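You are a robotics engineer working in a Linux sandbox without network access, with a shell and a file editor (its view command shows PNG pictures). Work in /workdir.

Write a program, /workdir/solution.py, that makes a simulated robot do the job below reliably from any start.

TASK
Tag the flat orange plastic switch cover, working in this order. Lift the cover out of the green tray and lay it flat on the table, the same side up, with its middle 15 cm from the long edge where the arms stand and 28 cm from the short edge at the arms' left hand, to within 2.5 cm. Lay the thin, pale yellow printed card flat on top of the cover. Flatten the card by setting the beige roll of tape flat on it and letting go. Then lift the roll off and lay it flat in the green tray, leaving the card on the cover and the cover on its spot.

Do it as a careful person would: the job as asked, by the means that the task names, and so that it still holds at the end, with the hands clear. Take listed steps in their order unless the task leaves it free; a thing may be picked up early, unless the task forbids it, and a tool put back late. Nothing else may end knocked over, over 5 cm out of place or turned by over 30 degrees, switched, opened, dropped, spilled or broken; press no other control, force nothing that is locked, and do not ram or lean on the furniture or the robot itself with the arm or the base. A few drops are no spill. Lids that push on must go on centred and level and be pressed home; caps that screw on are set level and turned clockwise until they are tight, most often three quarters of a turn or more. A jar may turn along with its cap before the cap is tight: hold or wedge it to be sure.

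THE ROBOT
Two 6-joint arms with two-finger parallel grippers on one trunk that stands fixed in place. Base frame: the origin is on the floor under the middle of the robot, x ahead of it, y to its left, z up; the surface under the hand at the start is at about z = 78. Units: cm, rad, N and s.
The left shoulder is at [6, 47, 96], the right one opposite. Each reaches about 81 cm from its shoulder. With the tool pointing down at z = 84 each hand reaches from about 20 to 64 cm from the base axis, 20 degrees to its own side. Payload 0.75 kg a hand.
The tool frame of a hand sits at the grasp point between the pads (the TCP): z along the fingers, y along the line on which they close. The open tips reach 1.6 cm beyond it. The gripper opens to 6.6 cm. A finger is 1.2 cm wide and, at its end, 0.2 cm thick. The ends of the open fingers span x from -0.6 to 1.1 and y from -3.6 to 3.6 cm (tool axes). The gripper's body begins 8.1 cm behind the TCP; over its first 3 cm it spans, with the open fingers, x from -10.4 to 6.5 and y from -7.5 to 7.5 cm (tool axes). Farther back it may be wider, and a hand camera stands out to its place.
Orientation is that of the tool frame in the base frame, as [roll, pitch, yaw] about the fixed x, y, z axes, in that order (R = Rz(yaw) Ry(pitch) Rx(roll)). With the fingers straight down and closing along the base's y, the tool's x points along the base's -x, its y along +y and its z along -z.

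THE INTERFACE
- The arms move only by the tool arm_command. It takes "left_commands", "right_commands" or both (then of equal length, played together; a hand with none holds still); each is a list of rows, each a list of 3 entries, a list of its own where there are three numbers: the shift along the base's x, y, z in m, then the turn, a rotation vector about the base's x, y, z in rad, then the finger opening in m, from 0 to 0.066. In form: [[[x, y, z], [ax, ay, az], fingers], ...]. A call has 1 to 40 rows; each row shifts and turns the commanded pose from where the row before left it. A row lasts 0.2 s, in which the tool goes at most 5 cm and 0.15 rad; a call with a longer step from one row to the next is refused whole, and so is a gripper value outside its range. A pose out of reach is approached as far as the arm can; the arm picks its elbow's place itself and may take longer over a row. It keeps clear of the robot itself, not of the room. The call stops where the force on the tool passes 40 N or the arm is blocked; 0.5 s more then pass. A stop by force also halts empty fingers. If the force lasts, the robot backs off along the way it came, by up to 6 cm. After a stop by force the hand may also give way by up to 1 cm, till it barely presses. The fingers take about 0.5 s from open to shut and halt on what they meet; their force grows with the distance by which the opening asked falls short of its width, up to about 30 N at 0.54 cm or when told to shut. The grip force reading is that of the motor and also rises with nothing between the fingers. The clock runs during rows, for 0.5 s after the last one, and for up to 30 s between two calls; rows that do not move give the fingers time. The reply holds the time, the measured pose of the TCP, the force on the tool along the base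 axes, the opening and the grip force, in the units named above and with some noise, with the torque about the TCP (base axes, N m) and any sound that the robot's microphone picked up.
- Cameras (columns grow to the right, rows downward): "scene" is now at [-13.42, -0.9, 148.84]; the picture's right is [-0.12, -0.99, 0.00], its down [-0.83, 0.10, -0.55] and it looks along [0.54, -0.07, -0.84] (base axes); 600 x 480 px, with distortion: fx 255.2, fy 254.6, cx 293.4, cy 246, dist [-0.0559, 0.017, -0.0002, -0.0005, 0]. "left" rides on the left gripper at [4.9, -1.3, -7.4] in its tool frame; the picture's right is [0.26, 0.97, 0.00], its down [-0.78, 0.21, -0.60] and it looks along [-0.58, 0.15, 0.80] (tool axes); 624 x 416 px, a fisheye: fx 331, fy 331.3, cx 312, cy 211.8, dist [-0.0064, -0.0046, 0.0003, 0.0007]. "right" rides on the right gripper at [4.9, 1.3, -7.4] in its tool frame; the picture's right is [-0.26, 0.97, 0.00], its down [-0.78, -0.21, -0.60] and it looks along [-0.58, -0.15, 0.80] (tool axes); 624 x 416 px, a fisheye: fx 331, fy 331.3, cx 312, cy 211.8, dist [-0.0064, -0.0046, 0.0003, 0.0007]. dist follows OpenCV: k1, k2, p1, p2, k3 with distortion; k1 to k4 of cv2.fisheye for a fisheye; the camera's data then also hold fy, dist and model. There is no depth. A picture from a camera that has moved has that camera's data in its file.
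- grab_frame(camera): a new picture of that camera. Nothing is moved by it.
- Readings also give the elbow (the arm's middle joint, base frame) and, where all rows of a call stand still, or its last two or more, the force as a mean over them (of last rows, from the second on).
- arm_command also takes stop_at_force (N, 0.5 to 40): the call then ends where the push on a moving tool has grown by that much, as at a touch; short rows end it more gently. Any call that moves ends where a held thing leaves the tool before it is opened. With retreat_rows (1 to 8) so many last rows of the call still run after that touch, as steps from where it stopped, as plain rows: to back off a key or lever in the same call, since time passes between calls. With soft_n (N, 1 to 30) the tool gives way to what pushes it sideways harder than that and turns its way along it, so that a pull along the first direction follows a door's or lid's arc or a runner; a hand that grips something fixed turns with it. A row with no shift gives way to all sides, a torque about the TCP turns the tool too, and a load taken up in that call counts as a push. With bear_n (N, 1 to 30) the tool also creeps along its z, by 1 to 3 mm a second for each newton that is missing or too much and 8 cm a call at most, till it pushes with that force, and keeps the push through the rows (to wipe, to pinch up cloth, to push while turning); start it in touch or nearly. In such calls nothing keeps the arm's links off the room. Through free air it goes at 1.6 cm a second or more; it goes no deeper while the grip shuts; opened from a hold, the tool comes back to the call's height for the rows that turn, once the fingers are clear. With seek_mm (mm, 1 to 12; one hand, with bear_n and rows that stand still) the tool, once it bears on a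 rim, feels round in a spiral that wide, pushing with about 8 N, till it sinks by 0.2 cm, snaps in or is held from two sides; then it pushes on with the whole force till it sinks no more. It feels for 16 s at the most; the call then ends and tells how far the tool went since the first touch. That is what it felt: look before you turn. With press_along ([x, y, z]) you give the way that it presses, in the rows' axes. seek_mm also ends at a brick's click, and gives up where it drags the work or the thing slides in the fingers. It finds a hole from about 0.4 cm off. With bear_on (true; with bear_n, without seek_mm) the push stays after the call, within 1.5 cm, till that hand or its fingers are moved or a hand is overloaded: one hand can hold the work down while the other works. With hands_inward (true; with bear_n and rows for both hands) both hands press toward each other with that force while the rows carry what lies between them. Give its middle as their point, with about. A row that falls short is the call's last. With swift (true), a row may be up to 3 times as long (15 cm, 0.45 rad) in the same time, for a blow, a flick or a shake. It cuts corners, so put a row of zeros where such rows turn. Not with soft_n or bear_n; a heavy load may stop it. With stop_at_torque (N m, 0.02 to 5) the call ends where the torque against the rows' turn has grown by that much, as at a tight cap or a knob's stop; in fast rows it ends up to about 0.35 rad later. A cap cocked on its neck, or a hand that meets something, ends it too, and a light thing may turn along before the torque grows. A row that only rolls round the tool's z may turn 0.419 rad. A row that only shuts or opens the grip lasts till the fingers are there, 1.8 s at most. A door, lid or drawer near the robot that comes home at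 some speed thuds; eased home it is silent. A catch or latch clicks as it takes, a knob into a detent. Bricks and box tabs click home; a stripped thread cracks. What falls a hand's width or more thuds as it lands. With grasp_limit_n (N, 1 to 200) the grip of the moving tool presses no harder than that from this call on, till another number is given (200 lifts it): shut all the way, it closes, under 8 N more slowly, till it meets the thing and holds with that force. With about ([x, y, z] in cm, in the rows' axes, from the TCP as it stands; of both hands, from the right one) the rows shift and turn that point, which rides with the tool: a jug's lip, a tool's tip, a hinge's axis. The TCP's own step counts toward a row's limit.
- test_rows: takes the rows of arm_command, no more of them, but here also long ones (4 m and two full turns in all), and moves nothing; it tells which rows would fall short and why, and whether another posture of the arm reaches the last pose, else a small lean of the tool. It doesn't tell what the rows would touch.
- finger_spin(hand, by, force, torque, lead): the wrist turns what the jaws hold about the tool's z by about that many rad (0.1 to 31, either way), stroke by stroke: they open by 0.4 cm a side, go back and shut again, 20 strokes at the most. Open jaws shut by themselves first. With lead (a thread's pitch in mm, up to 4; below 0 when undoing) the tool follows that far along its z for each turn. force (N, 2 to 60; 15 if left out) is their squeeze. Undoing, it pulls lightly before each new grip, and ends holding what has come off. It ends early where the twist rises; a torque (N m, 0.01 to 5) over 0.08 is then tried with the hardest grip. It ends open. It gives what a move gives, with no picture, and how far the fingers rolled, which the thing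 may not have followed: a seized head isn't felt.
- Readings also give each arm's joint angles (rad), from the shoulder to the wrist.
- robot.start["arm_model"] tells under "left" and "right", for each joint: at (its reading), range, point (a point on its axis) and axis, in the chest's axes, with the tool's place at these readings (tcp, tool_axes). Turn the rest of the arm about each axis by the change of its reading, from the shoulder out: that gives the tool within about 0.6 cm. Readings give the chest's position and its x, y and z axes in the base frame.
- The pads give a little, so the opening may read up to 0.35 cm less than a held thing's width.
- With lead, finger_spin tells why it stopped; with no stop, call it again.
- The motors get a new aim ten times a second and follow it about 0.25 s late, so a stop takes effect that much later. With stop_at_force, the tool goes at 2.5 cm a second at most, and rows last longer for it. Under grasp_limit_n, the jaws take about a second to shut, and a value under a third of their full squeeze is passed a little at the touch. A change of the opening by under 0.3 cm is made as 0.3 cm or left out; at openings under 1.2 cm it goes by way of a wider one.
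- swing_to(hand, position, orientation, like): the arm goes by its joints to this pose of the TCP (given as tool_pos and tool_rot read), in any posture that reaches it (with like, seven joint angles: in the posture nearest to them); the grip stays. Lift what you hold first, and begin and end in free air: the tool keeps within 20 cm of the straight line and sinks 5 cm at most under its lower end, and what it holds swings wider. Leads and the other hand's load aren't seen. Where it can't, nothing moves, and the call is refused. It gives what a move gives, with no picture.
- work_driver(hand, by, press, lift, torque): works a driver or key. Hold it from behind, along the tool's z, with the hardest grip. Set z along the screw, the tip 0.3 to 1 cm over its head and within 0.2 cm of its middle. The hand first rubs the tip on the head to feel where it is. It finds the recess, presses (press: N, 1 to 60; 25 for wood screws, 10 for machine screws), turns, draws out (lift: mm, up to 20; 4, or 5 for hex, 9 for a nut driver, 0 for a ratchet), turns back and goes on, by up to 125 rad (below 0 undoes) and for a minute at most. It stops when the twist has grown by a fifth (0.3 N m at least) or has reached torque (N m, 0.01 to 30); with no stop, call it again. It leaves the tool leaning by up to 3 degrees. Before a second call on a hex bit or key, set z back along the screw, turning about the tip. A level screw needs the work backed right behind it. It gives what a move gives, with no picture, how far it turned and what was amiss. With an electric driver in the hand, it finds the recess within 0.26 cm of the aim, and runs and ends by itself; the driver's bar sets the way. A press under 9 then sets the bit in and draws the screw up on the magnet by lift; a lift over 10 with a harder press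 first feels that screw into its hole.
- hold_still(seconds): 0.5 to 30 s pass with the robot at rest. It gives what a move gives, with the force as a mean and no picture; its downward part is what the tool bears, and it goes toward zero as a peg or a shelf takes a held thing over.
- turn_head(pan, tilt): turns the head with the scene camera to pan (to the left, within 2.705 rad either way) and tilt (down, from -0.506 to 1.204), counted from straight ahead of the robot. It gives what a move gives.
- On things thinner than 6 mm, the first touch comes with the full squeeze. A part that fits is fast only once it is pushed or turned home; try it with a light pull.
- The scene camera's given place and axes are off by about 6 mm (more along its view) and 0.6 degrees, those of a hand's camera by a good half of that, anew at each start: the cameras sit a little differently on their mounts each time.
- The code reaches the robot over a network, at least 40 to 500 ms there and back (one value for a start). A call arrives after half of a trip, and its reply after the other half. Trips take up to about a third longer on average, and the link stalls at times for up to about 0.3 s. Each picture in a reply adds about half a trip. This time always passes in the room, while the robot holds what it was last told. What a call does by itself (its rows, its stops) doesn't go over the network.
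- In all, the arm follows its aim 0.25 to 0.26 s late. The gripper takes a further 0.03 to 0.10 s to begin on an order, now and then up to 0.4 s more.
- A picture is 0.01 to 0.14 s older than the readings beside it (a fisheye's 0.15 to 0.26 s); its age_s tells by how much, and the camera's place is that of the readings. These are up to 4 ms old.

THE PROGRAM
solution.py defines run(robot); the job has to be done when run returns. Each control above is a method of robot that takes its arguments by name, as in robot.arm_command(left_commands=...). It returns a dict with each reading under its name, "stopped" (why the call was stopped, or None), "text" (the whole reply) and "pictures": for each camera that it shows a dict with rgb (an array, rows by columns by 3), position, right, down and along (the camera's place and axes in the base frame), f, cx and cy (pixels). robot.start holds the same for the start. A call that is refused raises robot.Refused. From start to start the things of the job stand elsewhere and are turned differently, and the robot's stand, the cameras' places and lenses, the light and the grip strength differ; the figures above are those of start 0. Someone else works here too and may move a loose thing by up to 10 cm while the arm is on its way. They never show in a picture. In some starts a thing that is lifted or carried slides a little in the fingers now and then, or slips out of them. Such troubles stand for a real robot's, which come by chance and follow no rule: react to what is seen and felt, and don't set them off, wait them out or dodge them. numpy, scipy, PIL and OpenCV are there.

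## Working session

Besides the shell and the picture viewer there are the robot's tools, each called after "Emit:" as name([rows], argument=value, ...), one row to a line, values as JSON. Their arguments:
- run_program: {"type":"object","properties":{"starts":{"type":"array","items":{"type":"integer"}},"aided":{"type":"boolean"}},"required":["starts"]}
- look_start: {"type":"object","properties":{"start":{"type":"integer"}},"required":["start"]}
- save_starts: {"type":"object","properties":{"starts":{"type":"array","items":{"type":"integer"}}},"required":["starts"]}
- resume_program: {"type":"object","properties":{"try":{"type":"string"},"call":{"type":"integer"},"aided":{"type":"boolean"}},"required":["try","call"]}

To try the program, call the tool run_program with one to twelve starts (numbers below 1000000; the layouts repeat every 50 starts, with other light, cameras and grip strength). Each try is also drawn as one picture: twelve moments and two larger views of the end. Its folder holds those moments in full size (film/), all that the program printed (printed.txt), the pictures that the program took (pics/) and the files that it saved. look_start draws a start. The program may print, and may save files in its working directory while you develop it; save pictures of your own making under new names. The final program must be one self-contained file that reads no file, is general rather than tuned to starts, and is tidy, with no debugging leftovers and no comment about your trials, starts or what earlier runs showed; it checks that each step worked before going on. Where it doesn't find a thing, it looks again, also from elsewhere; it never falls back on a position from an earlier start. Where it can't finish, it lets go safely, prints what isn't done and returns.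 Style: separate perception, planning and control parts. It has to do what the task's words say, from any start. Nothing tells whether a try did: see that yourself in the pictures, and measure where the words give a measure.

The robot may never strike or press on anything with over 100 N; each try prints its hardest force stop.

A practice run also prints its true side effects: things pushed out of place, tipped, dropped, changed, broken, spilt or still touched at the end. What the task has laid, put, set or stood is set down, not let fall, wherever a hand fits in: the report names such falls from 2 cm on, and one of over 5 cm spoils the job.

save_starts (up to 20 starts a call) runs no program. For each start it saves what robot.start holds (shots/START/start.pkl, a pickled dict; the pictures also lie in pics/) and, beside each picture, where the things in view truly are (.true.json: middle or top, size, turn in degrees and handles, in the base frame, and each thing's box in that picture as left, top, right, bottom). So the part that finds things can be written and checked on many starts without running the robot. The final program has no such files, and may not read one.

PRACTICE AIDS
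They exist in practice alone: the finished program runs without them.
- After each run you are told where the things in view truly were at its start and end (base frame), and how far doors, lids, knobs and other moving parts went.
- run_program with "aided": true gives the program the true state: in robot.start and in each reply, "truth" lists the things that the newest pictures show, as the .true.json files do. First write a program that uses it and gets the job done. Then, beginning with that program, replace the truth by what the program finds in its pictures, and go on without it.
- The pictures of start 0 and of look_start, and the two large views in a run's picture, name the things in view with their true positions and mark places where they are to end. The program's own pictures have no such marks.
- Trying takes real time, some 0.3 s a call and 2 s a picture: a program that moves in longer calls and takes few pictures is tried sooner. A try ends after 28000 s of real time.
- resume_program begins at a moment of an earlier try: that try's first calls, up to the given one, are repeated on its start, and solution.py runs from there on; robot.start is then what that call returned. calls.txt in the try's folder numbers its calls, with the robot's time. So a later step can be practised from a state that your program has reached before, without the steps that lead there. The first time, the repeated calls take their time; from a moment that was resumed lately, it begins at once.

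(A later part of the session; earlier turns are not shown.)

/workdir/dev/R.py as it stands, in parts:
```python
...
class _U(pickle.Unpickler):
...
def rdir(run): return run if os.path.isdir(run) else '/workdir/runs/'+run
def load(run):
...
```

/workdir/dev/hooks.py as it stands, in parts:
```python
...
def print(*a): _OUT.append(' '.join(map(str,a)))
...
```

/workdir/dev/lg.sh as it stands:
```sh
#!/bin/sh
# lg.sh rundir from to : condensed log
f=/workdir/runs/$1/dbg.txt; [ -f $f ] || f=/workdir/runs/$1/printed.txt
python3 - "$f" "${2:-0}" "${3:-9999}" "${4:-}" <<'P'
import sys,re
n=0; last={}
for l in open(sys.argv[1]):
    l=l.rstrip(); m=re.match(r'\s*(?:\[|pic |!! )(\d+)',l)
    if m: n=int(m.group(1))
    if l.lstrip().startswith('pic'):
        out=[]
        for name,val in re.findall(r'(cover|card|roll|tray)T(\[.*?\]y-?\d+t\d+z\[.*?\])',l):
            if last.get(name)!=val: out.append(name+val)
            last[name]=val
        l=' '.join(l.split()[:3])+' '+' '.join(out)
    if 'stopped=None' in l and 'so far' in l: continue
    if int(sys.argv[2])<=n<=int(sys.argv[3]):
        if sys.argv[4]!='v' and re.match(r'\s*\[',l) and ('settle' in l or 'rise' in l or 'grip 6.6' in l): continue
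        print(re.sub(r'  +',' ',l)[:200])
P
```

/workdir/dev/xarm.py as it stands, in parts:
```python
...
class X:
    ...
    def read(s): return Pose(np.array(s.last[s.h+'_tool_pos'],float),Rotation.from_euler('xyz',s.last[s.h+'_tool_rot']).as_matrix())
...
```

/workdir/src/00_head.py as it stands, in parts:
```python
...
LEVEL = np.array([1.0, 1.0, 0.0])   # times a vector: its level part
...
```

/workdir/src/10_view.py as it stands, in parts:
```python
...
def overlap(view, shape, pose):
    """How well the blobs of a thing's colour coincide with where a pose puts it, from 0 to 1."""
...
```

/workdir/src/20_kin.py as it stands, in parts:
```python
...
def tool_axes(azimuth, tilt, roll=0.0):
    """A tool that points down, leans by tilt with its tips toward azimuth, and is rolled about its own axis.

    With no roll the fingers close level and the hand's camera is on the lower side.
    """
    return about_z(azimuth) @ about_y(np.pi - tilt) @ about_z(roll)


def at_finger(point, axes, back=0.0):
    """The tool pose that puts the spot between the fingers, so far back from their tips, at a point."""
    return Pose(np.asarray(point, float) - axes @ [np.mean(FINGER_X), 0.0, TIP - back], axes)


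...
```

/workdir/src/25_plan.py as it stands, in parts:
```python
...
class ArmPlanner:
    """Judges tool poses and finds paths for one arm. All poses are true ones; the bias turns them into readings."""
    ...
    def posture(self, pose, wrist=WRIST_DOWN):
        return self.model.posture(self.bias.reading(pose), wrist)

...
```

Emit:
run_program(starts=[62,63,64,65,66,67,68,69,70,71,72,73], aided=true)

```text
start 62: the program ran to its end; ended at 254 s after 130 calls; force stops 0; side effects: none; picture: runs/029_start62/film.png
truly, at the start (base frame, cm): blank switch cover middle [53.5, -30.0, 79.7], turned 0.0 degrees; moulder table top [50.0, -25.0, 78.0], turned 0.0 degrees; head route card middle [64.1, 17.6, 78.0], turned 45.0 degrees; tape roll middle [43.5, 9.9, 80.4], turned -110.0 degrees; moulder good tray top [53.5, -30.0, 78.8], turned 0.0 degrees; moulder good tray middle [53.5, -30.0, 81.0], turned 0.0 degrees; measuring jug middle [56.5, -55.0, 85.2], turned 90.0 degrees
truly, at the end (base frame, cm): blank switch cover middle [44.2, -3.0, 78.9], turned 88.0 degrees; moulder table top [50.0, -25.0, 78.0], turned 0.0 degrees; head route card middle [44.3, -2.5, 79.8], turned 91.0 degrees; tape roll middle [54.3, -29.8, 81.2], turned -94.0 degrees; moulder good tray top [53.5, -30.0, 78.8], turned 0.0 degrees; measuring jug middle [56.5, -55.0, 85.2], turned 90.0 degrees; moulder good tray middle [53.5, -30.0, 81.0], turned 0.0 degrees
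Done.

start 63: the program ran to its end; ended at 282 s after 161 calls; force stops 0; side effects: none; picture: runs/029_start63/film.png
truly, at the start (base frame, cm): blank switch cover middle [54.3, -35.0, 79.7], turned 0.0 degrees; moulder table top [55.0, -30.0, 78.0], turned 0.0 degrees; head route card middle [61.9, 9.6, 78.0], turned -171.0 degrees; tape roll middle [44.6, 3.4, 80.4], turned -179.0 degrees; moulder good tray top [54.3, -35.0, 78.8], turned 0.0 degrees; moulder good tray middle [54.3, -35.0, 81.0], turned 0.0 degrees; measuring jug middle [57.3, -60.0, 85.2], turned 90.0 degrees
truly, at the end (base frame, cm): blank switch cover middle [49.3, -7.6, 78.9], turned 46.0 degrees; moulder table top [55.0, -30.0, 78.0], turned 0.0 degrees; head route card middle [44.5, 18.9, 78.0], turned -172.0 degrees; tape roll middle [44.6, 3.4, 80.4], turned -179.0 degrees; moulder good tray top [54.3, -35.0, 78.8], turned 0.0 degrees; measuring jug middle [57.3, -60.0, 85.2], turned 90.0 degrees; moulder good tray middle [54.3, -35.0, 81.0], turned 0.0 degrees
Setback: the left hand is held up by something | Setback: the left hand is held up by something | Setback: the left hand is held up by something | Setback: the left hand is held up by something | Setback: the left hand is held up by something | Setback: the left hand is held up by something

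start 64: the program ran to its end; ended at 242 s after 128 calls; force stops 0; side effects: none; picture: runs/029_start64/film.png
truly, at the start (base frame, cm): blank switch cover middle [53.3, -35.0, 79.7], turned 0.0 degrees; moulder table top [50.0, -30.0, 78.0], turned 0.0 degrees; head route card middle [62.0, 12.6, 78.0], turned 131.0 degrees; tape roll middle [41.2, 9.6, 80.4], turned 143.0 degrees; moulder good tray top [53.3, -35.0, 78.8], turned 0.0 degrees; moulder good tray middle [53.3, -35.0, 81.0], turned 0.0 degrees
truly, at the end (base frame, cm): blank switch cover middle [44.8, -7.8, 78.9], turned 2.0 degrees; moulder table top [50.0, -30.0, 78.0], turned 0.0 degrees; head route card middle [43.7, -7.6, 79.8], turned 175.0 degrees; tape roll middle [53.0, -35.0, 81.2], turned 106.0 degrees; moulder good tray top [53.3, -35.0, 78.8], turned 0.0 degrees; measuring jug middle [56.3, -60.0, 85.2], turned 90.0 degrees; moulder good tray middle [53.3, -35.0, 81.0], turned 0.0 degrees
Done.

start 65: the program ran to its end; ended at 268 s after 128 calls; force stops 0; side effects: none; picture: runs/029_start65/film.png
truly, at the start (base frame, cm): blank switch cover middle [49.8, -35.0, 79.7], turned 0.0 degrees; moulder table top [50.0, -30.0, 78.0], turned 0.0 degrees; head route card middle [54.9, 10.9, 78.0], turned 104.0 degrees; tape roll middle [40.4, 5.9, 80.4], turned 180.0 degrees; moulder good tray top [49.8, -35.0, 78.8], turned 0.0 degrees; moulder good tray middle [49.8, -35.0, 81.0], turned 0.0 degrees
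truly, at the end (base frame, cm): blank switch cover middle [45.5, -7.8, 78.9], turned -14.0 degrees; moulder table top [50.0, -30.0, 78.0], turned 0.0 degrees; head route card middle [44.4, -7.8, 79.8], turned 177.0 degrees; tape roll middle [49.5, -35.2, 81.2], turned -179.0 degrees; moulder good tray top [49.8, -35.0, 78.8], turned 0.0 degrees; measuring jug middle [52.8, -60.0, 85.2], turned 90.0 degrees; moulder good tray middle [49.8, -35.0, 81.0], turned 0.0 degrees
Done.

start 66: the program ran to its end; ended at 398 s after 188 calls; force stops 0; side effects: none; picture: runs/029_start66/film.png
truly, at the start (base frame, cm): blank switch cover middle [55.6, -30.0, 79.7], turned 0.0 degrees; moulder table top [55.0, -25.0, 78.0], turned 0.0 degrees; head route card middle [67.6, 20.1, 78.0], turned 25.0 degrees; tape roll middle [41.9, 12.0, 80.4], turned -178.0 degrees; moulder good tray top [55.6, -30.0, 78.8], turned 0.0 degrees; moulder good tray middle [55.6, -30.0, 81.0], turned 0.0 degrees
truly, at the end (base frame, cm): blank switch cover middle [50.5, -3.6, 78.9], turned 55.0 degrees; moulder table top [55.0, -25.0, 78.0], turned 0.0 degrees; head route card middle [50.5, -3.8, 79.8], turned 77.0 degrees; tape roll middle [55.9, -29.7, 81.2], turned -131.0 degrees; moulder good tray top [55.6, -30.0, 78.8], turned 0.0 degrees; measuring jug middle [58.6, -55.0, 85.2], turned 90.0 degrees; moulder good tray middle [55.6, -30.0, 81.0], turned 0.0 degrees
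Setback: the right hand doesn't see the cover where it was | Setback: the right arm was stopped: stopped in row 5 (right hand): the | Done.

start 67: the program ran to its end; ended at 258 s after 131 calls; force stops 0; side effects: none; picture: runs/029_start67/film.png
truly, at the start (base frame, cm): blank switch cover middle [53.7, -25.0, 79.7], turned 0.0 degrees; moulder table top [55.0, -20.0, 78.0], turned 0.0 degrees; head route card middle [60.7, 20.5, 78.0], turned 104.0 degrees; tape roll middle [45.3, 12.8, 80.4], turned -85.0 degrees; moulder good tray top [53.7, -25.0, 78.8], turned 0.0 degrees; moulder good tray middle [53.7, -25.0, 81.0], turned 0.0 degrees
truly, at the end (base frame, cm): blank switch cover middle [49.6, 2.2, 78.9], turned 46.0 degrees; moulder table top [55.0, -20.0, 78.0], turned 0.0 degrees; head route card middle [49.9, 2.8, 79.8], turned -177.0 degrees; tape roll middle [53.9, -24.9, 81.2], turned -93.0 degrees; moulder good tray top [53.7, -25.0, 78.8], turned 0.0 degrees; measuring jug middle [56.7, -50.0, 85.2], turned 90.0 degrees; moulder good tray middle [53.7, -25.0, 81.0], turned 0.0 degrees
Done.

start 68: the program ran to its end; ended at 1283 s after 576 calls; force stops 27, the hardest at 54 N; side effects: none; picture: runs/029_start68/film.png
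truly, at the start (base frame, cm): blank switch cover middle [55.5, -30.0, 79.7], turned 0.0 degrees; moulder table top [55.0, -25.0, 78.0], turned 0.0 degrees; head route card middle [70.1, 19.7, 78.0], turned 30.0 degrees; tape roll middle [54.4, 18.2, 80.4], turned 53.0 degrees; moulder good tray top [55.5, -30.0, 78.8], turned 0.0 degrees; measuring jug middle [58.5, -55.0, 85.2], turned 90.0 degrees
truly, at the end (base frame, cm): blank switch cover middle [49.7, -2.0, 78.9], turned 61.0 degrees; moulder table top [55.0, -25.0, 78.0], turned 0.0 degrees; head route card middle [75.9, 15.0, 78.0], turned 31.0 degrees; tape roll middle [41.3, 17.8, 80.4], turned 50.0 degrees; moulder good tray top [55.5, -30.0, 78.8], turned 0.0 degrees; measuring jug middle [58.5, -55.0, 85.2], turned 90.0 degrees; moulder good tray middle [55.5, -30.0, 81.0], turned 0.0 degrees
Setback: the left hand doesn't see the card where it was | Not done: lay the card flat on the cover; flatten the card with the ro

start 69: the program ran to its end; ended at 418 s after 218 calls; force stops 0; side effects: none; picture: runs/029_start69/film.png
truly, at the start (base frame, cm): blank switch cover middle [45.0, -33.1, 79.7], turned 0.0 degrees; moulder table top [50.0, -25.0, 78.0], turned 0.0 degrees; head route card middle [63.8, 15.3, 78.0], turned 119.0 degrees; tape roll middle [39.0, 11.2, 80.4], turned 115.0 degrees; moulder good tray top [45.0, -33.1, 78.8], turned 0.0 degrees; moulder good tray middle [45.0, -33.1, 81.0], turned 0.0 degrees; measuring jug middle [48.0, -58.0, 85.2], turned 90.0 degrees
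truly, at the end (base frame, cm): blank switch cover middle [44.7, -2.5, 78.9], turned -75.0 degrees; moulder table top [50.0, -25.0, 78.0], turned 0.0 degrees; head route card middle [44.8, -2.5, 79.8], turned 173.0 degrees; tape roll middle [44.8, -33.4, 81.2], turned 115.0 degrees; moulder good tray top [45.0, -33.1, 78.8], turned 0.0 degrees; measuring jug middle [48.0, -58.0, 85.2], turned 90.0 degrees; moulder good tray middle [45.0, -33.1, 81.0], turned 0.0 degrees
Setback: the right hand doesn't see the cover where it was | Setback: the right arm was stopped: stopped in row 4 (right hand): the | Setback: the right arm was stopped: stopped in row 3 (right hand): the | Setback: the left hand doesn't see the roll where it was | Done.

start 70: the program ran to its end; ended at 278 s after 147 calls; force stops 0; side effects: none; picture: runs/029_start70/film.png
truly, at the start (base frame, cm): blank switch cover middle [45.0, -35.3, 79.7], turned 0.0 degrees; moulder table top [50.0, -25.0, 78.0], turned 0.0 degrees; head route card middle [60.6, 16.1, 78.0], turned 66.0 degrees; tape roll middle [37.8, 9.7, 80.4], turned -31.0 degrees; moulder good tray top [45.0, -35.3, 78.8], turned 0.0 degrees; moulder good tray middle [45.0, -35.3, 81.0], turned 0.0 degrees; measuring jug middle [48.0, -60.3, 85.2], turned 90.0 degrees
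truly, at the end (base frame, cm): blank switch cover middle [44.7, -2.2, 78.9], turned -76.0 degrees; moulder table top [50.0, -25.0, 78.0], turned 0.0 degrees; head route card middle [44.8, -3.2, 79.8], turned 122.0 degrees; tape roll middle [44.3, -36.1, 81.2], turned -30.0 degrees; moulder good tray top [45.0, -35.3, 78.8], turned 0.0 degrees; measuring jug middle [48.0, -60.3, 85.2], turned 90.0 degrees; moulder good tray middle [45.0, -35.3, 81.0], turned 0.0 degrees
Setback: the right hand doesn't see the roll where it was | Done.

start 71: the program ran to its end; ended at 225 s after 132 calls; force stops 0; side effects: none; picture: runs/029_start71/film.png
truly, at the start (base frame, cm): blank switch cover middle [49.4, -30.0, 79.7], turned 0.0 degrees; moulder table top [50.0, -25.0, 78.0], turned 0.0 degrees; head route card middle [64.0, 18.6, 78.0], turned -73.0 degrees; tape roll middle [43.3, 15.1, 80.4], turned -157.0 degrees; moulder good tray top [49.4, -30.0, 78.8], turned 0.0 degrees; measuring jug middle [52.4, -55.0, 85.2], turned 90.0 degrees
truly, at the end (base frame, cm): blank switch cover middle [44.8, -3.2, 78.9], turned 1.0 degrees; moulder table top [50.0, -25.0, 78.0], turned 0.0 degrees; head route card middle [44.9, -2.9, 79.8], turned 1.0 degrees; tape roll middle [49.7, -29.8, 81.2], turned 169.0 degrees; moulder good tray top [49.4, -30.0, 78.8], turned 0.0 degrees; measuring jug middle [52.4, -55.0, 85.2], turned 90.0 degrees; moulder good tray middle [49.4, -30.0, 81.0], turned 0.0 degrees
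Done.

start 72: the program ran to its end; ended at 249 s after 133 calls; force stops 0; side effects: none; picture: runs/029_start72/film.png
truly, at the start (base frame, cm): blank switch cover middle [53.7, -25.0, 79.7], turned 0.0 degrees; moulder table top [55.0, -20.0, 78.0], turned 0.0 degrees; head route card middle [68.1, 24.3, 78.0], turned -76.0 degrees; tape roll middle [42.6, 16.1, 80.4], turned -44.0 degrees; moulder good tray top [53.7, -25.0, 78.8], turned 0.0 degrees; moulder good tray middle [53.7, -25.0, 81.0], turned 0.0 degrees
truly, at the end (base frame, cm): blank switch cover middle [49.8, 2.2, 78.9], turned 46.0 degrees; moulder table top [55.0, -20.0, 78.0], turned 0.0 degrees; head route card middle [50.5, 2.6, 79.8], turned 5.0 degrees; tape roll middle [53.3, -24.7, 81.2], turned -29.0 degrees; moulder good tray top [53.7, -25.0, 78.8], turned 0.0 degrees; measuring jug middle [56.7, -50.0, 85.2], turned 90.0 degrees; moulder good tray middle [53.7, -25.0, 81.0], turned 0.0 degrees
Done.

start 73: the program ran to its end; ended at 222 s after 127 calls; force stops 0; side effects: none; picture: runs/029_start73/film.png
truly, at the start (base frame, cm): blank switch cover middle [58.3, -25.0, 79.7], turned 0.0 degrees; moulder table top [55.0, -20.0, 78.0], turned 0.0 degrees; head route card middle [65.3, 19.0, 78.0], turned 118.0 degrees; tape roll middle [40.5, 17.2, 80.4], turned 96.0 degrees; moulder good tray top [58.3, -25.0, 78.8], turned 0.0 degrees; moulder good tray middle [58.3, -25.0, 81.0], turned 0.0 degrees; measuring jug middle [61.3, -50.0, 85.2], turned 90.0 degrees
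truly, at the end (base frame, cm): blank switch cover middle [49.5, 3.1, 78.9], turned 46.0 degrees; moulder table top [55.0, -20.0, 78.0], turned 0.0 degrees; head route card middle [50.9, 2.6, 79.8], turned -172.0 degrees; tape roll middle [58.8, -24.9, 81.2], turned 116.0 degrees; moulder good tray top [58.3, -25.0, 78.8], turned 0.0 degrees; measuring jug middle [61.3, -50.0, 85.2], turned 90.0 degrees
Done.
```

```bash
cd /workdir; python3 dev/chk.py '029*'; dev/lg.sh 029_start63 30 78 v| cut -c1-170 | grep -v "^pic [0-9]* [a-z]* $"
```

```text
029_start62 CKKRT. roll-card[ 0.2 -0.4  2.4] t0 card-cover[0.1 0.5 0.9] t0 az-7 dip27-38 r9.7
029_start63 CKKK!K!K!K!K!K!K!K!  
029_start64 CKKRT. roll-card[0.6 0.2 2.4] t0 card-cover[-1.1  0.1  0.9] t0 az-7 dip22-32 r12.7
029_start65 CKKRT. roll-card[0.4 0.4 2.4] t0 card-cover[-0.8  0.2  0.9] t0 az-7 dip22-32 r12.8
029_start66 C!CCKKR!RT. roll-card[0.5 0.2 2.4] t0 card-cover[-0.1 -0.2  0.9] t0 az0 dip27-38 r7.6
029_start67 CKKRT. roll-card[-0.1 -0.6  2.4] t0 card-cover[0.3 0.6 0.9] t0 az7 dip22-32 r12.7
029_start68 CK!KKKKKKKKKKKKKKKKKKKKKKKKKKKK  
029_start69 C!CC!C!CKKR!RT. roll-card[-0.3  0.   2.4] t0 card-cover[0.3 0.2 0.9] t0 az-15 dip22-38 r11.9
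029_start70 CKKR!RT. roll-card[-0.2  0.3  2.4] t0 card-cover[ 0.  -1.   0.9] t0 az7 dip27-38 r9.7
029_start71 CKKRT. roll-card[ 0.1 -0.4  2.4] t0 card-cover[0.1 0.3 0.9] t0 az0 dip22-32 r12.8
029_start72 CKKRT. roll-card[-0.3 -0.2  2.4] t0 card-cover[0.7 0.4 0.9] t0 az7 dip22-32 r12.7
029_start73 CKKRT. roll-card[-0.8 -0.2  2.4] t0 card-cover[ 1.4 -0.5  0.9] t0 az15 dip22-38 r12.4
pic 31 scene cover[49.3, -7.6, 78.9]y46t0z[78.0, 79.8]
SURVEY corner [34.48 19.9 78. ]y1 tray[ 19.57 -55.05 0. ]y-1 cover[ 14.55 -27.62 0. ]y45 card[ 27.16 -10.39 0. ]y10 roll[ 9.75 -16.63 0. ]y1
STEP move_card
PINCH None
DRAG 15.2 (array([-17.3 , 8.83, 0. ]), np.float64(34.0))
 [32 t47] l at[ 39.24 48.81 113.95] w6.60 grip 6.6 0.1
 [33 t50] l at[56.64 13.92 84.86] w6.60 swing_to err[-0.34 0.21 -1.43][1. 1.5 0.1] q [0.47 0.73 1.28 0.5 0.72 0.65]
 locate card exp [61.8 9.93 78. ]y11 -> [62.27 10.19 78. ]y11 lean[1.8 0. 3. ] rise-0.38 vis0.88 m1.00 odd0.9
 inspect card rel [-0.07 -0.03 0. ][-0. -0. -0.1] vis0.70 m1.00 odd0.0
 [36 t53] l at[61.29 9.61 83.42] w0.00 slide err[ 0.01 -0.06 -0.41][0.2 0.4 0.2]
 [37 t54] l at[61.22 9.62 81.05] w0.00 slide err[-0.06 -0.05 0.22][-0. 0. 0.]
 [39 t58] l at[61.34 9.51 79.42] w0.00 touch_down F [-0.34, 0.27, 8.1]
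pic 40 left card[62.0, 9.5, 78.0]y-171t0z[78.0, 78.0]
 overlap 0.94
 [44 t71] l at[44.26 18.12 79.33] w0.00 rub [-17.3 8.83 0. ]
 [45 t73] l at[44.09 18.09 84.43] w0.00 rise err[-0.17 -0.03 -0.9 ][ 0.6 0.6 -0.1]
pic 48 scene card[44.6, 18.2, 78.0]y-172t0z[78.0, 78.0]
SURVEY corner [34.48 20.15 78. ]y1 tray[ 19.81 -55.21 0. ]y-0 cover[ 14.63 -27.78 0. ]y44 card[ 9.76 -2.08 0. ]y9 roll[ 9.83 -16.84 0. ]y1
STEP move_card
PINCH None
DRAG 10.5 (array([-0.01, 0.78, 0. ]), np.float64(10.0))
 [49 t82] l at[ 39.79 48.22 113.86] w6.60 grip 6.6 0.0
 [50 t85] l at[40.56 21.17 86.27] w6.60 swing_to err[-0.34 0.47 -1.14][0.7 1. 0.3] q [ 0.64 0.32 1.84 0. 0.83 -0. ]
 locate card exp [44.26 18.18 78. ]y9 -> [44.5 18.56 78. ]y9 lean[ 1.6 -1.8 1.9] rise-0.06 vis0.93 m1.00 odd0.5
 inspect card rel [-0.04 -0.04 -0. ][ 0. 0. -0.3] vis0.51 m1.00 odd0.0
 [53 t88] l at[43.75 17. 84.16] w0.00 slide err[0.1 0.05 0. ][0.1 0.2 0. ]
 [54 t90] l at[43.39 17.08 81.14] w0.00 slide err[-0.26 0.13 -0.02][0. 0.5 0.1]
 [56 t94] l at[43.49 17. 79.84] w0.00 touch_down F [2.46, -2.0, 7.92]
pic 57 left card[44.6, 18.1, 78.0]y-172t0z[78.0, 78.0]
 overlap 0.96
 [61 t98] l at[43.43 17.72 79.82] w0.00 rub [-0.01 0.78 0. ]
 [62 t100] l at[43.35 17.87 85.37] w0.00 rise err[-0.08 0.15 -0.45][0.5 0.8 0.4]
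pic 65 scene card[44.5, 18.9, 78.0]y-172t0z[78.0, 78.0]
SURVEY corner [34.44 20.18 78. ]y1 tray[ 19.85 -55.23 0. ]y-0 cover[ 14.72 -27.83 0. ]y46 card[ 9.72 -1.43 0. ]y8 roll[ 9.86 -16.86 0. ]y1
STEP move_card
PINCH az-35 dip8 grip[-2.18 4.03 0. ] cost10.3
DRAG 17.1 (array([24.27, 0.39, 0. ]), np.float64(34.0))
 [66 t111] l at[ 39.41 48.3 113.97] w6.60 grip 6.6 0.2
 !! 69 arm_command stopped=None [('left hand out of reach, approached as far as the arm can', "row 17 (row 17: the arm would meet the robot's body; short by 0.4 cm and 0.
 [69 t119] l at[28.28 25.03 87.86] w6.60 swing_to err[-1.45 -0.03 2.81][ 1.5 -0.1 4.6] q [ 1.16 0.45 2.87 0.62 -1.56 1.65]
 locate card exp [44.18 18.86 78. ]y8 -> [45.67 20.8 78. ]y8 lean[-1.4 -0.4 -1.5] rise-0.53 vis0.93 m0.96 odd0.6
 inspect card rel [ 0. -0. 0.][ 0. -0. -0.] vis1.00 m1.00 odd0.1
 !! 72 arm_command stopped=None [('left hand out of reach, approached as far as the arm can', "row 2 (row 2: the arm would meet the robot's body; short by 1.7 cm and 0.01
 [72 t121] l at[28.88 25.11 85.48] w6.60 settle err[-4.57 -1.04 5.43][0.2 0.3 1.6]
 !! 73 arm_command stopped=None [('left hand out of reach, approached as far as the arm can', "row 1 (row 1: the arm would meet the robot's body; short by 1.7 cm and 0.0 
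 [73 t121] l at[28.96 25.11 85.41] w6.60 settle err[-4.49 -1.04 5.36][0.1 0.3 1.6]
 !! 74 arm_command stopped=None [('left hand out of reach, approached as far as the arm can', "row 1 (row 1: the arm would meet the robot's body; short by 1.9 cm and 0.0 
 [74 t122] l at[29. 25.09 85.4 ] w6.60 settle err[-4.45 -1.06 5.35][0. 0.2 1.6]
 !! 75 arm_command stopped=None [('left hand out of reach, approached as far as the arm can', "row 1 (row 1: the arm would meet the robot's body; short by 1.7 cm and 0.0 
 [75 t123] l at[29.01 25.08 85.4 ] w6.60 settle err[-4.44 -1.07 5.35][0. 0.2 1.6]
 [76 t124] l at[28.28 25.24 87.28] w6.60 settle err[0.53 0.47 0.36][ 0.2 -0.8 1.5]
Setback: the left hand is held up by something
 !! 77 arm_command stopped=None [('left hand out of reach, approached as far as the arm can', "row 1 (row 1: the arm would meet the robot's body; short by 0.7 cm and 0.0 
 [77 t125] l at[28.27 25.27 87.33] w6.60 settle err[ 3.36 -2.06 -0.48][0. 0. 0.]
 !! 78 arm_command stopped=None [('left hand out of reach, approached as far as the arm can', "row 1 (row 1: the arm would meet the robot's body; short by 0.9 cm and 0.0 
 [78 t126] l at[28.25 25.29 87.32] w6.60 settle err[ 3.34 -2.04 -0.49][0. 0. 0.]
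```

```bash
cd /workdir; dev/lg.sh 029_start68 30 125 | cut -c1-230 | grep -v "^pic [0-9]* [a-z]* $" | grep -v "inspect\|carry"
```

```text
pic 31 scene cover[49.7, -2.0, 78.9]y61t0z[78.0, 79.8]
SURVEY corner [36.03 26.15 78. ]y0 tray[ 21.17 -56.37 0. ]y0 cover[ 15.24 -27.76 0. ]y61 card[36.65 -5.36 0. ]y30 roll[19.9 -7.08 0. ]y-8
STEP move_card
PINCH None
DRAG 13.9 (array([-2.66, 2.77, 0. ]), np.float64(46.0))
 [33 t64] l at[69.82 28.51 82.91] w6.59 swing_to err[-0.18 0.36 -2.04][0.1 2.4 0.1] q [ 0.14 0.95 1.01 0.8 0.74 -2.77]
pic 34 left card[76.2, 15.2, 78.0]y30t0z[78.0, 78.0]
 locate card exp [72.71 21.03 78. ]y30 -> None nofit
 locate card exp [72.71 21.03 78. ]y30 -> None nofit
Setback: the left hand doesn't see the card where it was
SURVEY corner [35.77 26.15 78. ]y0 tray[ 21.29 -56.41 0. ]y-0 cover[ 15.44 -27.78 0. ]y61 card[ 42.88 -10.24 0. ]y29 roll[20.36 -7.08 0. ]y1
STEP move_card
PINCH None
DRAG inf None
LEG roll left tilt10lo [56.19 19.25 78. ]y-44 -> [42.83 19.21 78. ]y-45
LEG roll left tilt10lo [56.19 19.25 78. ]y-44 -> [42.83 19.21 78. ]y-45
 [40 t84] l at[53. 22.57 91.25] w6.59 swing_to err[-0.15 0.42 -0.96][0.2 0.9 0.6] q [ 0.46 0.56 1.26 0.06 1.17 -0.31]
 locate roll exp [56.19 19.25 78. ]y-44 -> [54.39 18.25 78. ]y-44 lean[ 2.3 -0.6 0. ] rise-0.12 vis0.84 m0.98 odd0.6
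 [43 t89] l at[50.44 15.4 88.31] w4.42 pick err[-0.11 -0.09 -0.02][ 0.2 0.1 -0.3]
 locate roll exp [54.39 18.25 78. ]y-44 -> [54.25 18.33 78. ]y-44 lean[ 2.3 -0.7 0. ] rise-0.22 vis0.72 m0.99 odd0.5
 [49 t98] l at[51.44 14.75 80.63] w4.42 pick err[ 0.08 0.09 -0.25][ 0.1 -0.2 0. ]
 [50 t99] l at[51.43 14.66 80.61] w1.90 grip 0.0 18.9
pic 52 left roll[54.2, 18.1, 83.6]y52t1z[81.1, 86.1]
pic 54 left roll[43.5, 18.1, 85.8]y52t0z[83.3, 88.2]
pic 56 left roll[41.1, 18.2, 84.4]y50t1z[81.9, 86.9]
pic 57 scene roll[41.0, 18.2, 84.4]y50t1z[81.9, 86.9]
 [60 t124] l at[38.23 14.51 80.76] w1.90 touch_down F [1.46, -2.5, 6.41]
 [61 t125] l at[38.2 14.54 80.6 ] w4.41 grip 4.4 0.1
 [62 t128] l at[37.63 15.33 87.59] w4.41 put err[ 0.15 -0.12 0.09][-0. -0.1 -0.2]
pic 65 scene roll[41.3, 17.8, 80.4]y50t0z[78.0, 82.8]
SURVEY corner [35.87 25.93 78. ]y1 tray[ 21.07 -56.24 0. ]y-0 cover[ 15.27 -27.6 0. ]y60 card[ 42.78 -10.11 0. ]y29 roll[ 6.88 -7.25 0. ]y4
STEP move_card
PINCH None
DRAG 20.5 (array([-4.78, -0.05, 0. ]), np.float64(46.0))
 [67 t145] l at[70.73 16.89 82.67] w6.59 swing_to err[-0.42 0.11 -2.28][1.1 1.7 0.8] q [ 0.45 1.04 0.83 -0.1 0.51 1.7 ]
 locate card exp [78.75 16.28 78. ]y30 -> [76.31 15.56 78. ]y30 lean[ 2.2 -0.3 -1. ] rise-0.30 vis0.81 m1.00 odd0.8
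 [70 t149] l at[69.99 16.15 83.11] w0.00 slide err[ 0.08 0.09 -0.5 ][0.1 0.3 0.2]
 [71 t151] l at[69.69 16.07 81.44] w0.00 slide err[-0.22 0.01 0.83][-0.1 -0.4 -0.1]
 [73 t156] l at[69.75 15.97 79.11] w0.00 touch_down F [-14.01, 8.05, 9.09]
pic 74 left card[76.3, 15.1, 78.0]y30t0z[78.0, 78.1]
 overlap 0.97
 !! 80 arm_command stopped=stopped in row 4 (left hand): the force on the tool passed its limit at 40 N (the readings are from after the stop); the commanded pose is now the measured one [('stopped in
 [80 t168] l at[65.57 15.93 79.07] w0.00 rub [-4.78 -0.05 0. ]
pic 84 scene card[76.2, 15.2, 78.0]y30t0z[78.0, 78.0]
SURVEY corner [36.13 26.15 78. ]y0 tray[ 21.07 -56.37 0. ]y0 cover[ 15.12 -27.76 0. ]y61 card[ 42.53 -10.15 0. ]y30 roll[ 6.67 -7.45 0. ]y5
STEP move_card
PINCH None
DRAG 20.5 (array([-4.53, -0.03, 0. ]), np.float64(46.0))
 [86 t187] l at[70.67 17.17 83.29] w6.57 swing_to err[-0.46 0.39 -1.66][1.9 2. 1.3] q [ 0.45 1.03 0.83 -0.12 0.53 1.71]
 locate card exp [78.73 16.28 78. ]y30 -> [76.27 15.54 78. ]y30 lean[ 2.2 -0.3 -1. ] rise-0.29 vis0.81 m1.00 odd0.8
 [89 t192] l at[70.01 16.06 83.06] w0.00 slide err[ 0.13 0.02 -0.55][0. 0.4 0. ]
 [90 t193] l at[69.69 15.98 81.46] w0.00 slide err[-0.19 -0.06 0.85][-0.5 -0.7 -0.1]
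 [92 t198] l at[69.71 15.94 79.14] w0.00 touch_down F [-15.98, 9.3, 9.43]
pic 93 left card[76.2, 15.1, 78.0]y30t0z[78.0, 78.1]
 overlap 0.96
 !! 99 arm_command stopped=stopped in row 3 (left hand): the force on the tool passed its limit at 40 N (the readings are from after the stop); the commanded pose is now the measured one [('stopped in
 [99 t210] l at[65.68 15.77 79.14] w0.00 rub [-4.53 -0.03 0. ]
pic 103 scene card[76.1, 15.2, 78.0]y30t0z[78.0, 78.0]
SURVEY corner [36.13 25.93 78. ]y1 tray[ 20.93 -56.19 0. ]y-0 cover[ 15.07 -27.57 0. ]y60 card[42.48 -9.98 0. ]y30 roll[ 6.65 -7.24 0. ]y5
STEP move_card
PINCH None
DRAG 20.4 (array([-4.48, -0.04, 0. ]), np.float64(46.0))
 [105 t230] l at[70.97 17.11 83.27] w6.59 swing_to err[-0.13 0.29 -1.68][1.6 1.5 0.8] q [ 0.45 1.04 0.82 -0.1 0.52 1.69]
 locate card exp [78.7 16.32 78. ]y30 -> [76.18 15.56 78. ]y30 lean[ 2.3 -0.2 -1.1] rise-0.32 vis0.82 m1.00 odd0.8
 [108 t234] l at[69.63 16.05 83.01] w0.00 slide err[-0.15 -0. -0.6 ][0.4 0.6 0.5]
 [109 t236] l at[69.5 15.88 81.23] w0.00 slide err[-0.28 -0.17 0.62][-0.4 -0.1 -0.1]
 [111 t241] l at[69.6 15.78 79.09] w0.00 touch_down F [-17.28, 9.24, 9.64]
pic 112 left card[76.2, 15.2, 78.0]y30t0z[78.0, 78.1]
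 overlap 0.98
 !! 118 arm_command stopped=stopped in row 4 (left hand): the force on the tool passed its limit at 40 N (the readings are from after the stop); the commanded pose is now the measured one [('stopped i
 [118 t253] l at[65.73 16. 79.16] w0.00 rub [-4.48 -0.04 0. ]
pic 122 scene card[76.0, 15.2, 78.0]y30t0z[78.0, 78.0]
SURVEY corner [35.87 26.03 78. ]y1 tray[ 21.07 -56.34 0. ]y-0 cover[ 15.28 -27.7 0. ]y60 card[ 42.51 -10.16 0. ]y31 roll[ 6.89 -7.35 0. ]y-5
STEP move_card
PINCH None
DRAG 20.0 (array([-4.51, -0.05, 0. ]), np.float64(46.0))
 [124 t273] l at[72.73 21.68 83.25] w6.57 swing_to err[-0.1 0.24 -1.7 ][-0. 2.3 -0.4] q [ 0.35 1.03 0.83 0.1 0.52 -1.7 ]
 locate card exp [78.48 16.34 78. ]y32 -> [76.16 15.9 78. ]y32 lean[ 2.3 0. -0. ] rise-0.28 vis1.00 m1.00 odd0.8
```

```bash
cd /workdir; cat > dev/calls.py <<'P'
exec(open('/workdir/dev/R.py').read().split("if __name__")[0])
L=_U(open(rdir(sys.argv[1])+'/log.pkl','rb')).load()
for n,name,kw,r,p in L:
    if int(sys.argv[2])<=n<=int(sys.argv[3]) and name=='arm_command':
        side='left' if 'left_commands' in kw else 'right'; rows=kw[side+'_commands']
        print(n,len(rows),(100*np.sum([x[0] for x in rows],0)),'bear' if 'bear_n' in kw else '',np.array(r[side+'_tool_pos']),'F',np.array(r[side+'_force']),'T',np.array(r[side+'_torque']),np.delete(r[side+'_joint angles'],2),(r['stopped'] or '')[:20])
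P
python3 dev/calls.py 029_start68 69 81; python3 dev/R.py 3 0.62 029_start68:68,74,84; python3 - <<'P'
import glob,re
for f in sorted(glob.glob('/workdir/runs/0[12]*/dbg.txt')):
    t=open(f).read(); r=set(re.findall(r"out of reach.*?\(row \d+: ([^;]*)",t))
    if r: print(f.split('/')[-2],r)
P
```

```text
70 9 [-0.68 -0.91  3.4 ]  [69.99 16.15 83.41] F [ 30.4 -14.2  -6.9] T [0.1  0.41 0.04] [ 0.46  0.99  0.92 -0.07  0.42  1.72] 
71 4 [-0.55  0.11 -5.1 ]  [69.69 16.07 81.74] F [ 1.9 -2.   4.3] T [0.26 0.32 0.  ] [ 0.46  1.01  0.96 -0.08  0.35  1.73] 
72 10 [0. 0. 0.] bear [69.73 15.98 79.42] F [-13.4   7.2   9.7] T [0.06 0.34 0.08] [ 0.46  1.05  0.96 -0.09  0.3   1.74] 
73 5 [0. 0. 0.] bear [69.75 15.97 79.41] F [-13.6   9.    9.3] T [-0.1   0.02  0.05] [ 0.46  1.05  0.96 -0.1   0.3   1.74] 
75 11 [-4.3  -0.05  0.  ] bear [66.89 16.25 79.33] F [ 18.  -13.1   5. ] T [0.19 0.1  0.19] [ 0.48  0.95  1.21 -0.45  0.12  2.11] 
76 5 [-1.53 -0.27  0.  ] bear [65.89 16.18 79.33] F [11.5 -7.3  7. ] T [ 1.06  1.87 -0.18] [ 0.5   0.92  1.27 -0.85  0.09  2.5 ] 
77 3 [-0.73 -0.21  0.  ] bear [65.58 16.24 79.39] F [10.5 -2.4  9.4] T [ 1.08  2.22 -0.47] [ 0.5   0.91  1.3  -1.13  0.09  2.78] 
78 3 [-0.48 -0.26  0.  ] bear [65.58 16.33 79.49] F [ 3.6  7.8 21.1] T [ 0.97  3.81 -1.36] [ 0.5   0.91  1.31 -1.38  0.09  3.04] 
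79 3 [-0.48 -0.33  0.  ] bear [65.41 16.37 79.51] F [15.2  4.   8.9] T [ 0.6   2.44 -1.08] [ 0.5   0.9   1.32 -1.39  0.09  3.05] 
80 4 [3.19 1.51 0.  ]  [65.57 15.93 79.37] F [-2.8  1.7  8.2] T [ 0.42  0.9  -0.06] [ 0.5   0.92  1.29 -1.02  0.09  2.68] stopped in row 4 (le
81 6 [0.2  0.04 8.06]  [65.36 16.38 85.28] F [ 1.8  0.2 -9.3] T [-0.16 -0.26 -0.16] [ 0.5   0.79  1.31 -0.52  0.19  2.16] 
018_start13 {'the arm is stretched'}
027_start55 {"the arm would meet the robot's body"}
029_start63 {"the arm would meet the robot's body"}
```

View /tmp/m.png

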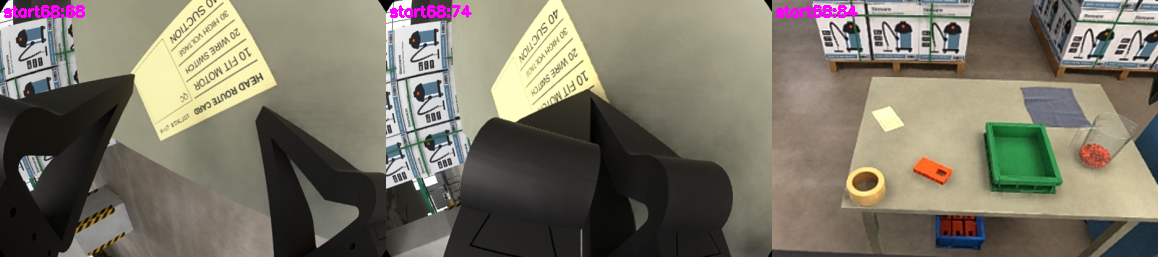

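```bash
cd /workdir; cat > dev/t22.py <<'P'
exec(open('/workdir/dev/R.py').read().split("if __name__")[0])
rows=[]; q3s=[]
for run in sorted(glob.glob('/workdir/runs/02[1-9]*')+glob.glob('/workdir/runs/03*')):
    txt=open(run+'/dbg.txt').read(); L={x[0]:x for x in _U(open(run+'/log.pkl','rb')).load()}
    def tr(n,d):
        while n in L:
            for t in L[n][3].get('truth',[]) or []:
                if t['name']=='head route card' and 'centre' in t and L[n][1]=='grab_frame': return np.array(t['centre'])
            n+=d
    for m in re.finditer(r'\[(\d+) t\d+\] (\w) at.*touch_down F (\[.*\])\n.*\n +overlap.*\n(?: +!!.*\n)* +\[(\d+) t.*rub \[(.*)\]',txt):
        a,b=int(m[1]),int(m[4]); side={'l':'left','r':'right'}[m[2]]; sh=np.array([float(x) for x in m[5].split()])
        qa,qb=[np.delete(L[k][3][side+'_joint angles'],2) for k in (a,b)]; p0,p1=tr(a+1,-1),tr(b+2,1)
        tilt=np.degrees(np.arccos(-Rotation.from_euler('xyz',L[a][3][side+'_tool_rot']).as_matrix()[2,2]))
        if p0 is not None and p1 is not None: rows.append((qa[2],f"{run[-11:]} tilt{tilt:.0f} q3 {qa[2]:.2f}-{qb[2]:.2f} q5 {qa[4]:.2f}-{qb[4]:.2f} F{m[3]} want{sh[:2]} err{(p1-p0-sh)[:2]}"))
    Q=[np.delete(x[3]['left_joint angles'],2) for x in L.values() if 'left_joint angles' in x[3]]; Q=np.array([q for q in Q if q[4]<0] or [np.zeros(6)]); q3s.append((Q[:,2].max(),run[-11:],Q[Q[:,2].argmax()]))
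seen=set()
for _,r in sorted(rows):
    if r[:11] not in seen and len(seen)<16: print(r); seen.add(r[:11])
for r in sorted(q3s,key=lambda x:-x[0])[:8]: print(r[1],r[2])
P
python3 dev/t22.py
```

```text
027_start60 tilt35 q3 0.63-1.32 q5 0.74-0.37 F[0.41, -0.02, 8.54] want[-3.94  9.73] err[-0.36  0.27]
026_start18 tilt37 q3 0.79-1.02 q5 0.77-0.67 F[-12.49, 4.26, 8.4] want[-1.56  2.66] err[-0.24 -0.06]
028_start61 tilt23 q3 0.80-1.30 q5 0.90-0.65 F[8.46, -4.58, 7.95] want[-4.07  5.53] err[-0.23 -0.23]
027_start50 tilt22 q3 0.81-1.12 q5 0.91-0.74 F[-4.81, 2.6, 8.4] want[-2.1   3.16] err[-0.3   0.04]
027_start61 tilt23 q3 0.82-1.33 q5 0.90-0.62 F[-17.4, 10.47, 7.02] want[-4.42  5.54] err[-0.08 -0.14]
029_start63 tilt36 q3 0.87-1.99 q5 0.78-0.38 F[-0.34, 0.27, 8.1] want[-17.3    8.83] err[-0.1  -0.13]
026_start23 tilt23 q3 0.88-1.15 q5 0.87-0.73 F[-8.17, 3.96, 7.93] want[-0.14  7.44] err[-0.26 -0.04]
025_start13 tilt35 q3 0.90-1.44 q5 0.61-0.48 F[-0.63, 0.0, 7.48] want[ 9.29 23.1 ] err[-0.09  0.  ]
029_start71 tilt23 q3 0.90-1.26 q5 0.86-0.68 F[6.8, -4.39, 8.33] want[-3.37  3.08] err[0.07 0.12]
029_start68 tilt48 q3 0.92-1.23 q5 0.33-0.09 F[-13.43, 7.61, 8.55] want[-4.13 -0.03] err[4.13 0.03]
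026_start28 tilt33 q3 0.94-0.99 q5 0.62-0.71 F[1.07, -0.58, 8.45] want[16.7  25.47] err[-0.1   0.13]
027_start58 tilt37 q3 0.95-1.42 q5 0.56-0.29 F[2.95, -0.77, 8.61] want[-3.33  8.61] err[-0.17 -0.11]
027_start54 tilt22 q3 0.96-1.14 q5 0.84-0.73 F[5.98, -3.63, 8.83] want[0.02 4.06] err[-0.42  0.14]
026_start27 tilt24 q3 0.98-1.32 q5 0.79-0.61 F[1.67, -1.16, 8.23] want[0.1  9.28] err[-0.2  -0.08]
026_start26 tilt32 q3 0.98-1.48 q5 0.73-0.53 F[1.62, 0.4, 8.88] want[-5.68  5.25] err[-0.12 -0.15]
026_start24 tilt10 q3 0.98-1.07 q5 1.06-1.02 F[4.96, -4.33, 9.21] want[ 7.7  14.51] err[-0.2   0.19]
029_start63 [ 1.15  0.46  2.88  0.62 -1.57  1.66]
027_start55 [-1.    0.61  2.77 -1.75 -1.29  1.23]
028_start55 [ 0.21  0.47  2.61 -0.49 -1.35  1.6 ]
027_start54 [ 0.34  0.49  2.49 -0.35 -1.27  1.63]
026_start29 [-0.05  0.5   2.44 -1.03 -1.31  1.76]
026_start20 [ 0.01  0.52  2.4  -0.84 -1.27  1.75]
028_start51 [ 0.04  0.51  2.37 -1.08 -1.29  1.81]
025_start13 [ 0.17  0.52  2.36 -0.83 -1.23  1.77]
```

```bash
cd /workdir; cat > dev/t23.py <<'P'
exec(open('/workdir/dev/R.py').read().split("if __name__")[0])
S=pickle.load(open('/workdir/shots/18/start.pkl','rb')); pl=ArmPlanner(S,'left'); m=pl.model
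print(m.upper,m.fore,m.hand,m.crank,m.limits.T)
for tilt in (22,34,40,46):
    out=[]
    for r in np.arange(62,80,1.5):
        q=m.posture(at_finger(m.shoulder*LEVEL+[r,0,78.8],tool_axes(0,np.radians(tilt))),1)
        out.append(f"{r:.0f}:"+('-' if q is None else f"{q[2]:.2f}/{q[4]:.2f}"))
    print(tilt,*out)
P
python3 dev/t23.py; grep -h "card" runs/0[12]*/dbg.txt | grep -o "cardT\[[0-9.]*, [-0-9.]*" | sed 's/cardT\[//' | sort -u | awk -F, '{d=sqrt(($1-6)^2+($2-47)^2); if (d>70) printf "%.0f(%s,%s) ", d,$1,$2}' | tr ' ' '\n' | sort -rn | head -0; python3 - <<'P'
import glob,re,numpy as np
# moves by someone: card/cover jumps between consecutive pictures following a swing_to
for f in sorted(glob.glob('/workdir/runs/02[1-9]*/dbg.txt')):
    T={}; L=open(f).read().split('\n')
    for i,l in enumerate(L):
        for n,c in re.findall(r'(cover|card|roll)T\[(.*?)\]',l):
            c=np.array(eval(c))
            if n in T and n=='card' and 'swing_to' in L[i-1]+L[i-2] and np.linalg.norm(c-T[n])>3: print(f.split('/')[-2],n,T[n],c,round(np.hypot(c[0]-6,c[1]-47)))
            T[n]=c
P
```

```text
30.590300750401262 29.998063270818 19.972135589365504 0.19597912941180168 [[-3.05 -1.82  0.03 -3.05 -1.83 -3.05]
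 [ 3.05  1.22  3.11  3.05  2.2   3.05]]
22 62:1.11/0.78 64:0.99/0.84 65:0.85/0.91 66:0.67/1.00 68:- 70:- 71:- 72:- 74:- 76:- 77:- 78:-
34 62:1.38/0.40 64:1.29/0.44 65:1.19/0.49 66:1.08/0.55 68:0.95/0.61 70:0.80/0.69 71:0.61/0.79 72:- 74:- 76:- 77:- 78:-
40 62:1.48/0.21 64:1.40/0.26 65:1.31/0.30 66:1.21/0.35 68:1.10/0.41 70:0.98/0.47 71:0.84/0.54 72:0.66/0.63 74:- 76:- 77:- 78:-
46 62:1.57/0.03 64:1.49/0.07 65:1.41/0.12 66:1.32/0.16 68:1.22/0.21 70:1.11/0.27 71:0.99/0.33 72:0.86/0.40 74:0.68/0.49 76:- 77:- 78:-
023_start18 card [70.1 19.7 78. ] [74.2 15.  78. ] 75
027_start60 card [67.9 21.6 78. ] [73.3 16.7 78. ] 74
029_start68 card [70.1 19.7 78. ] [76.2 15.2 78. ] 77
```

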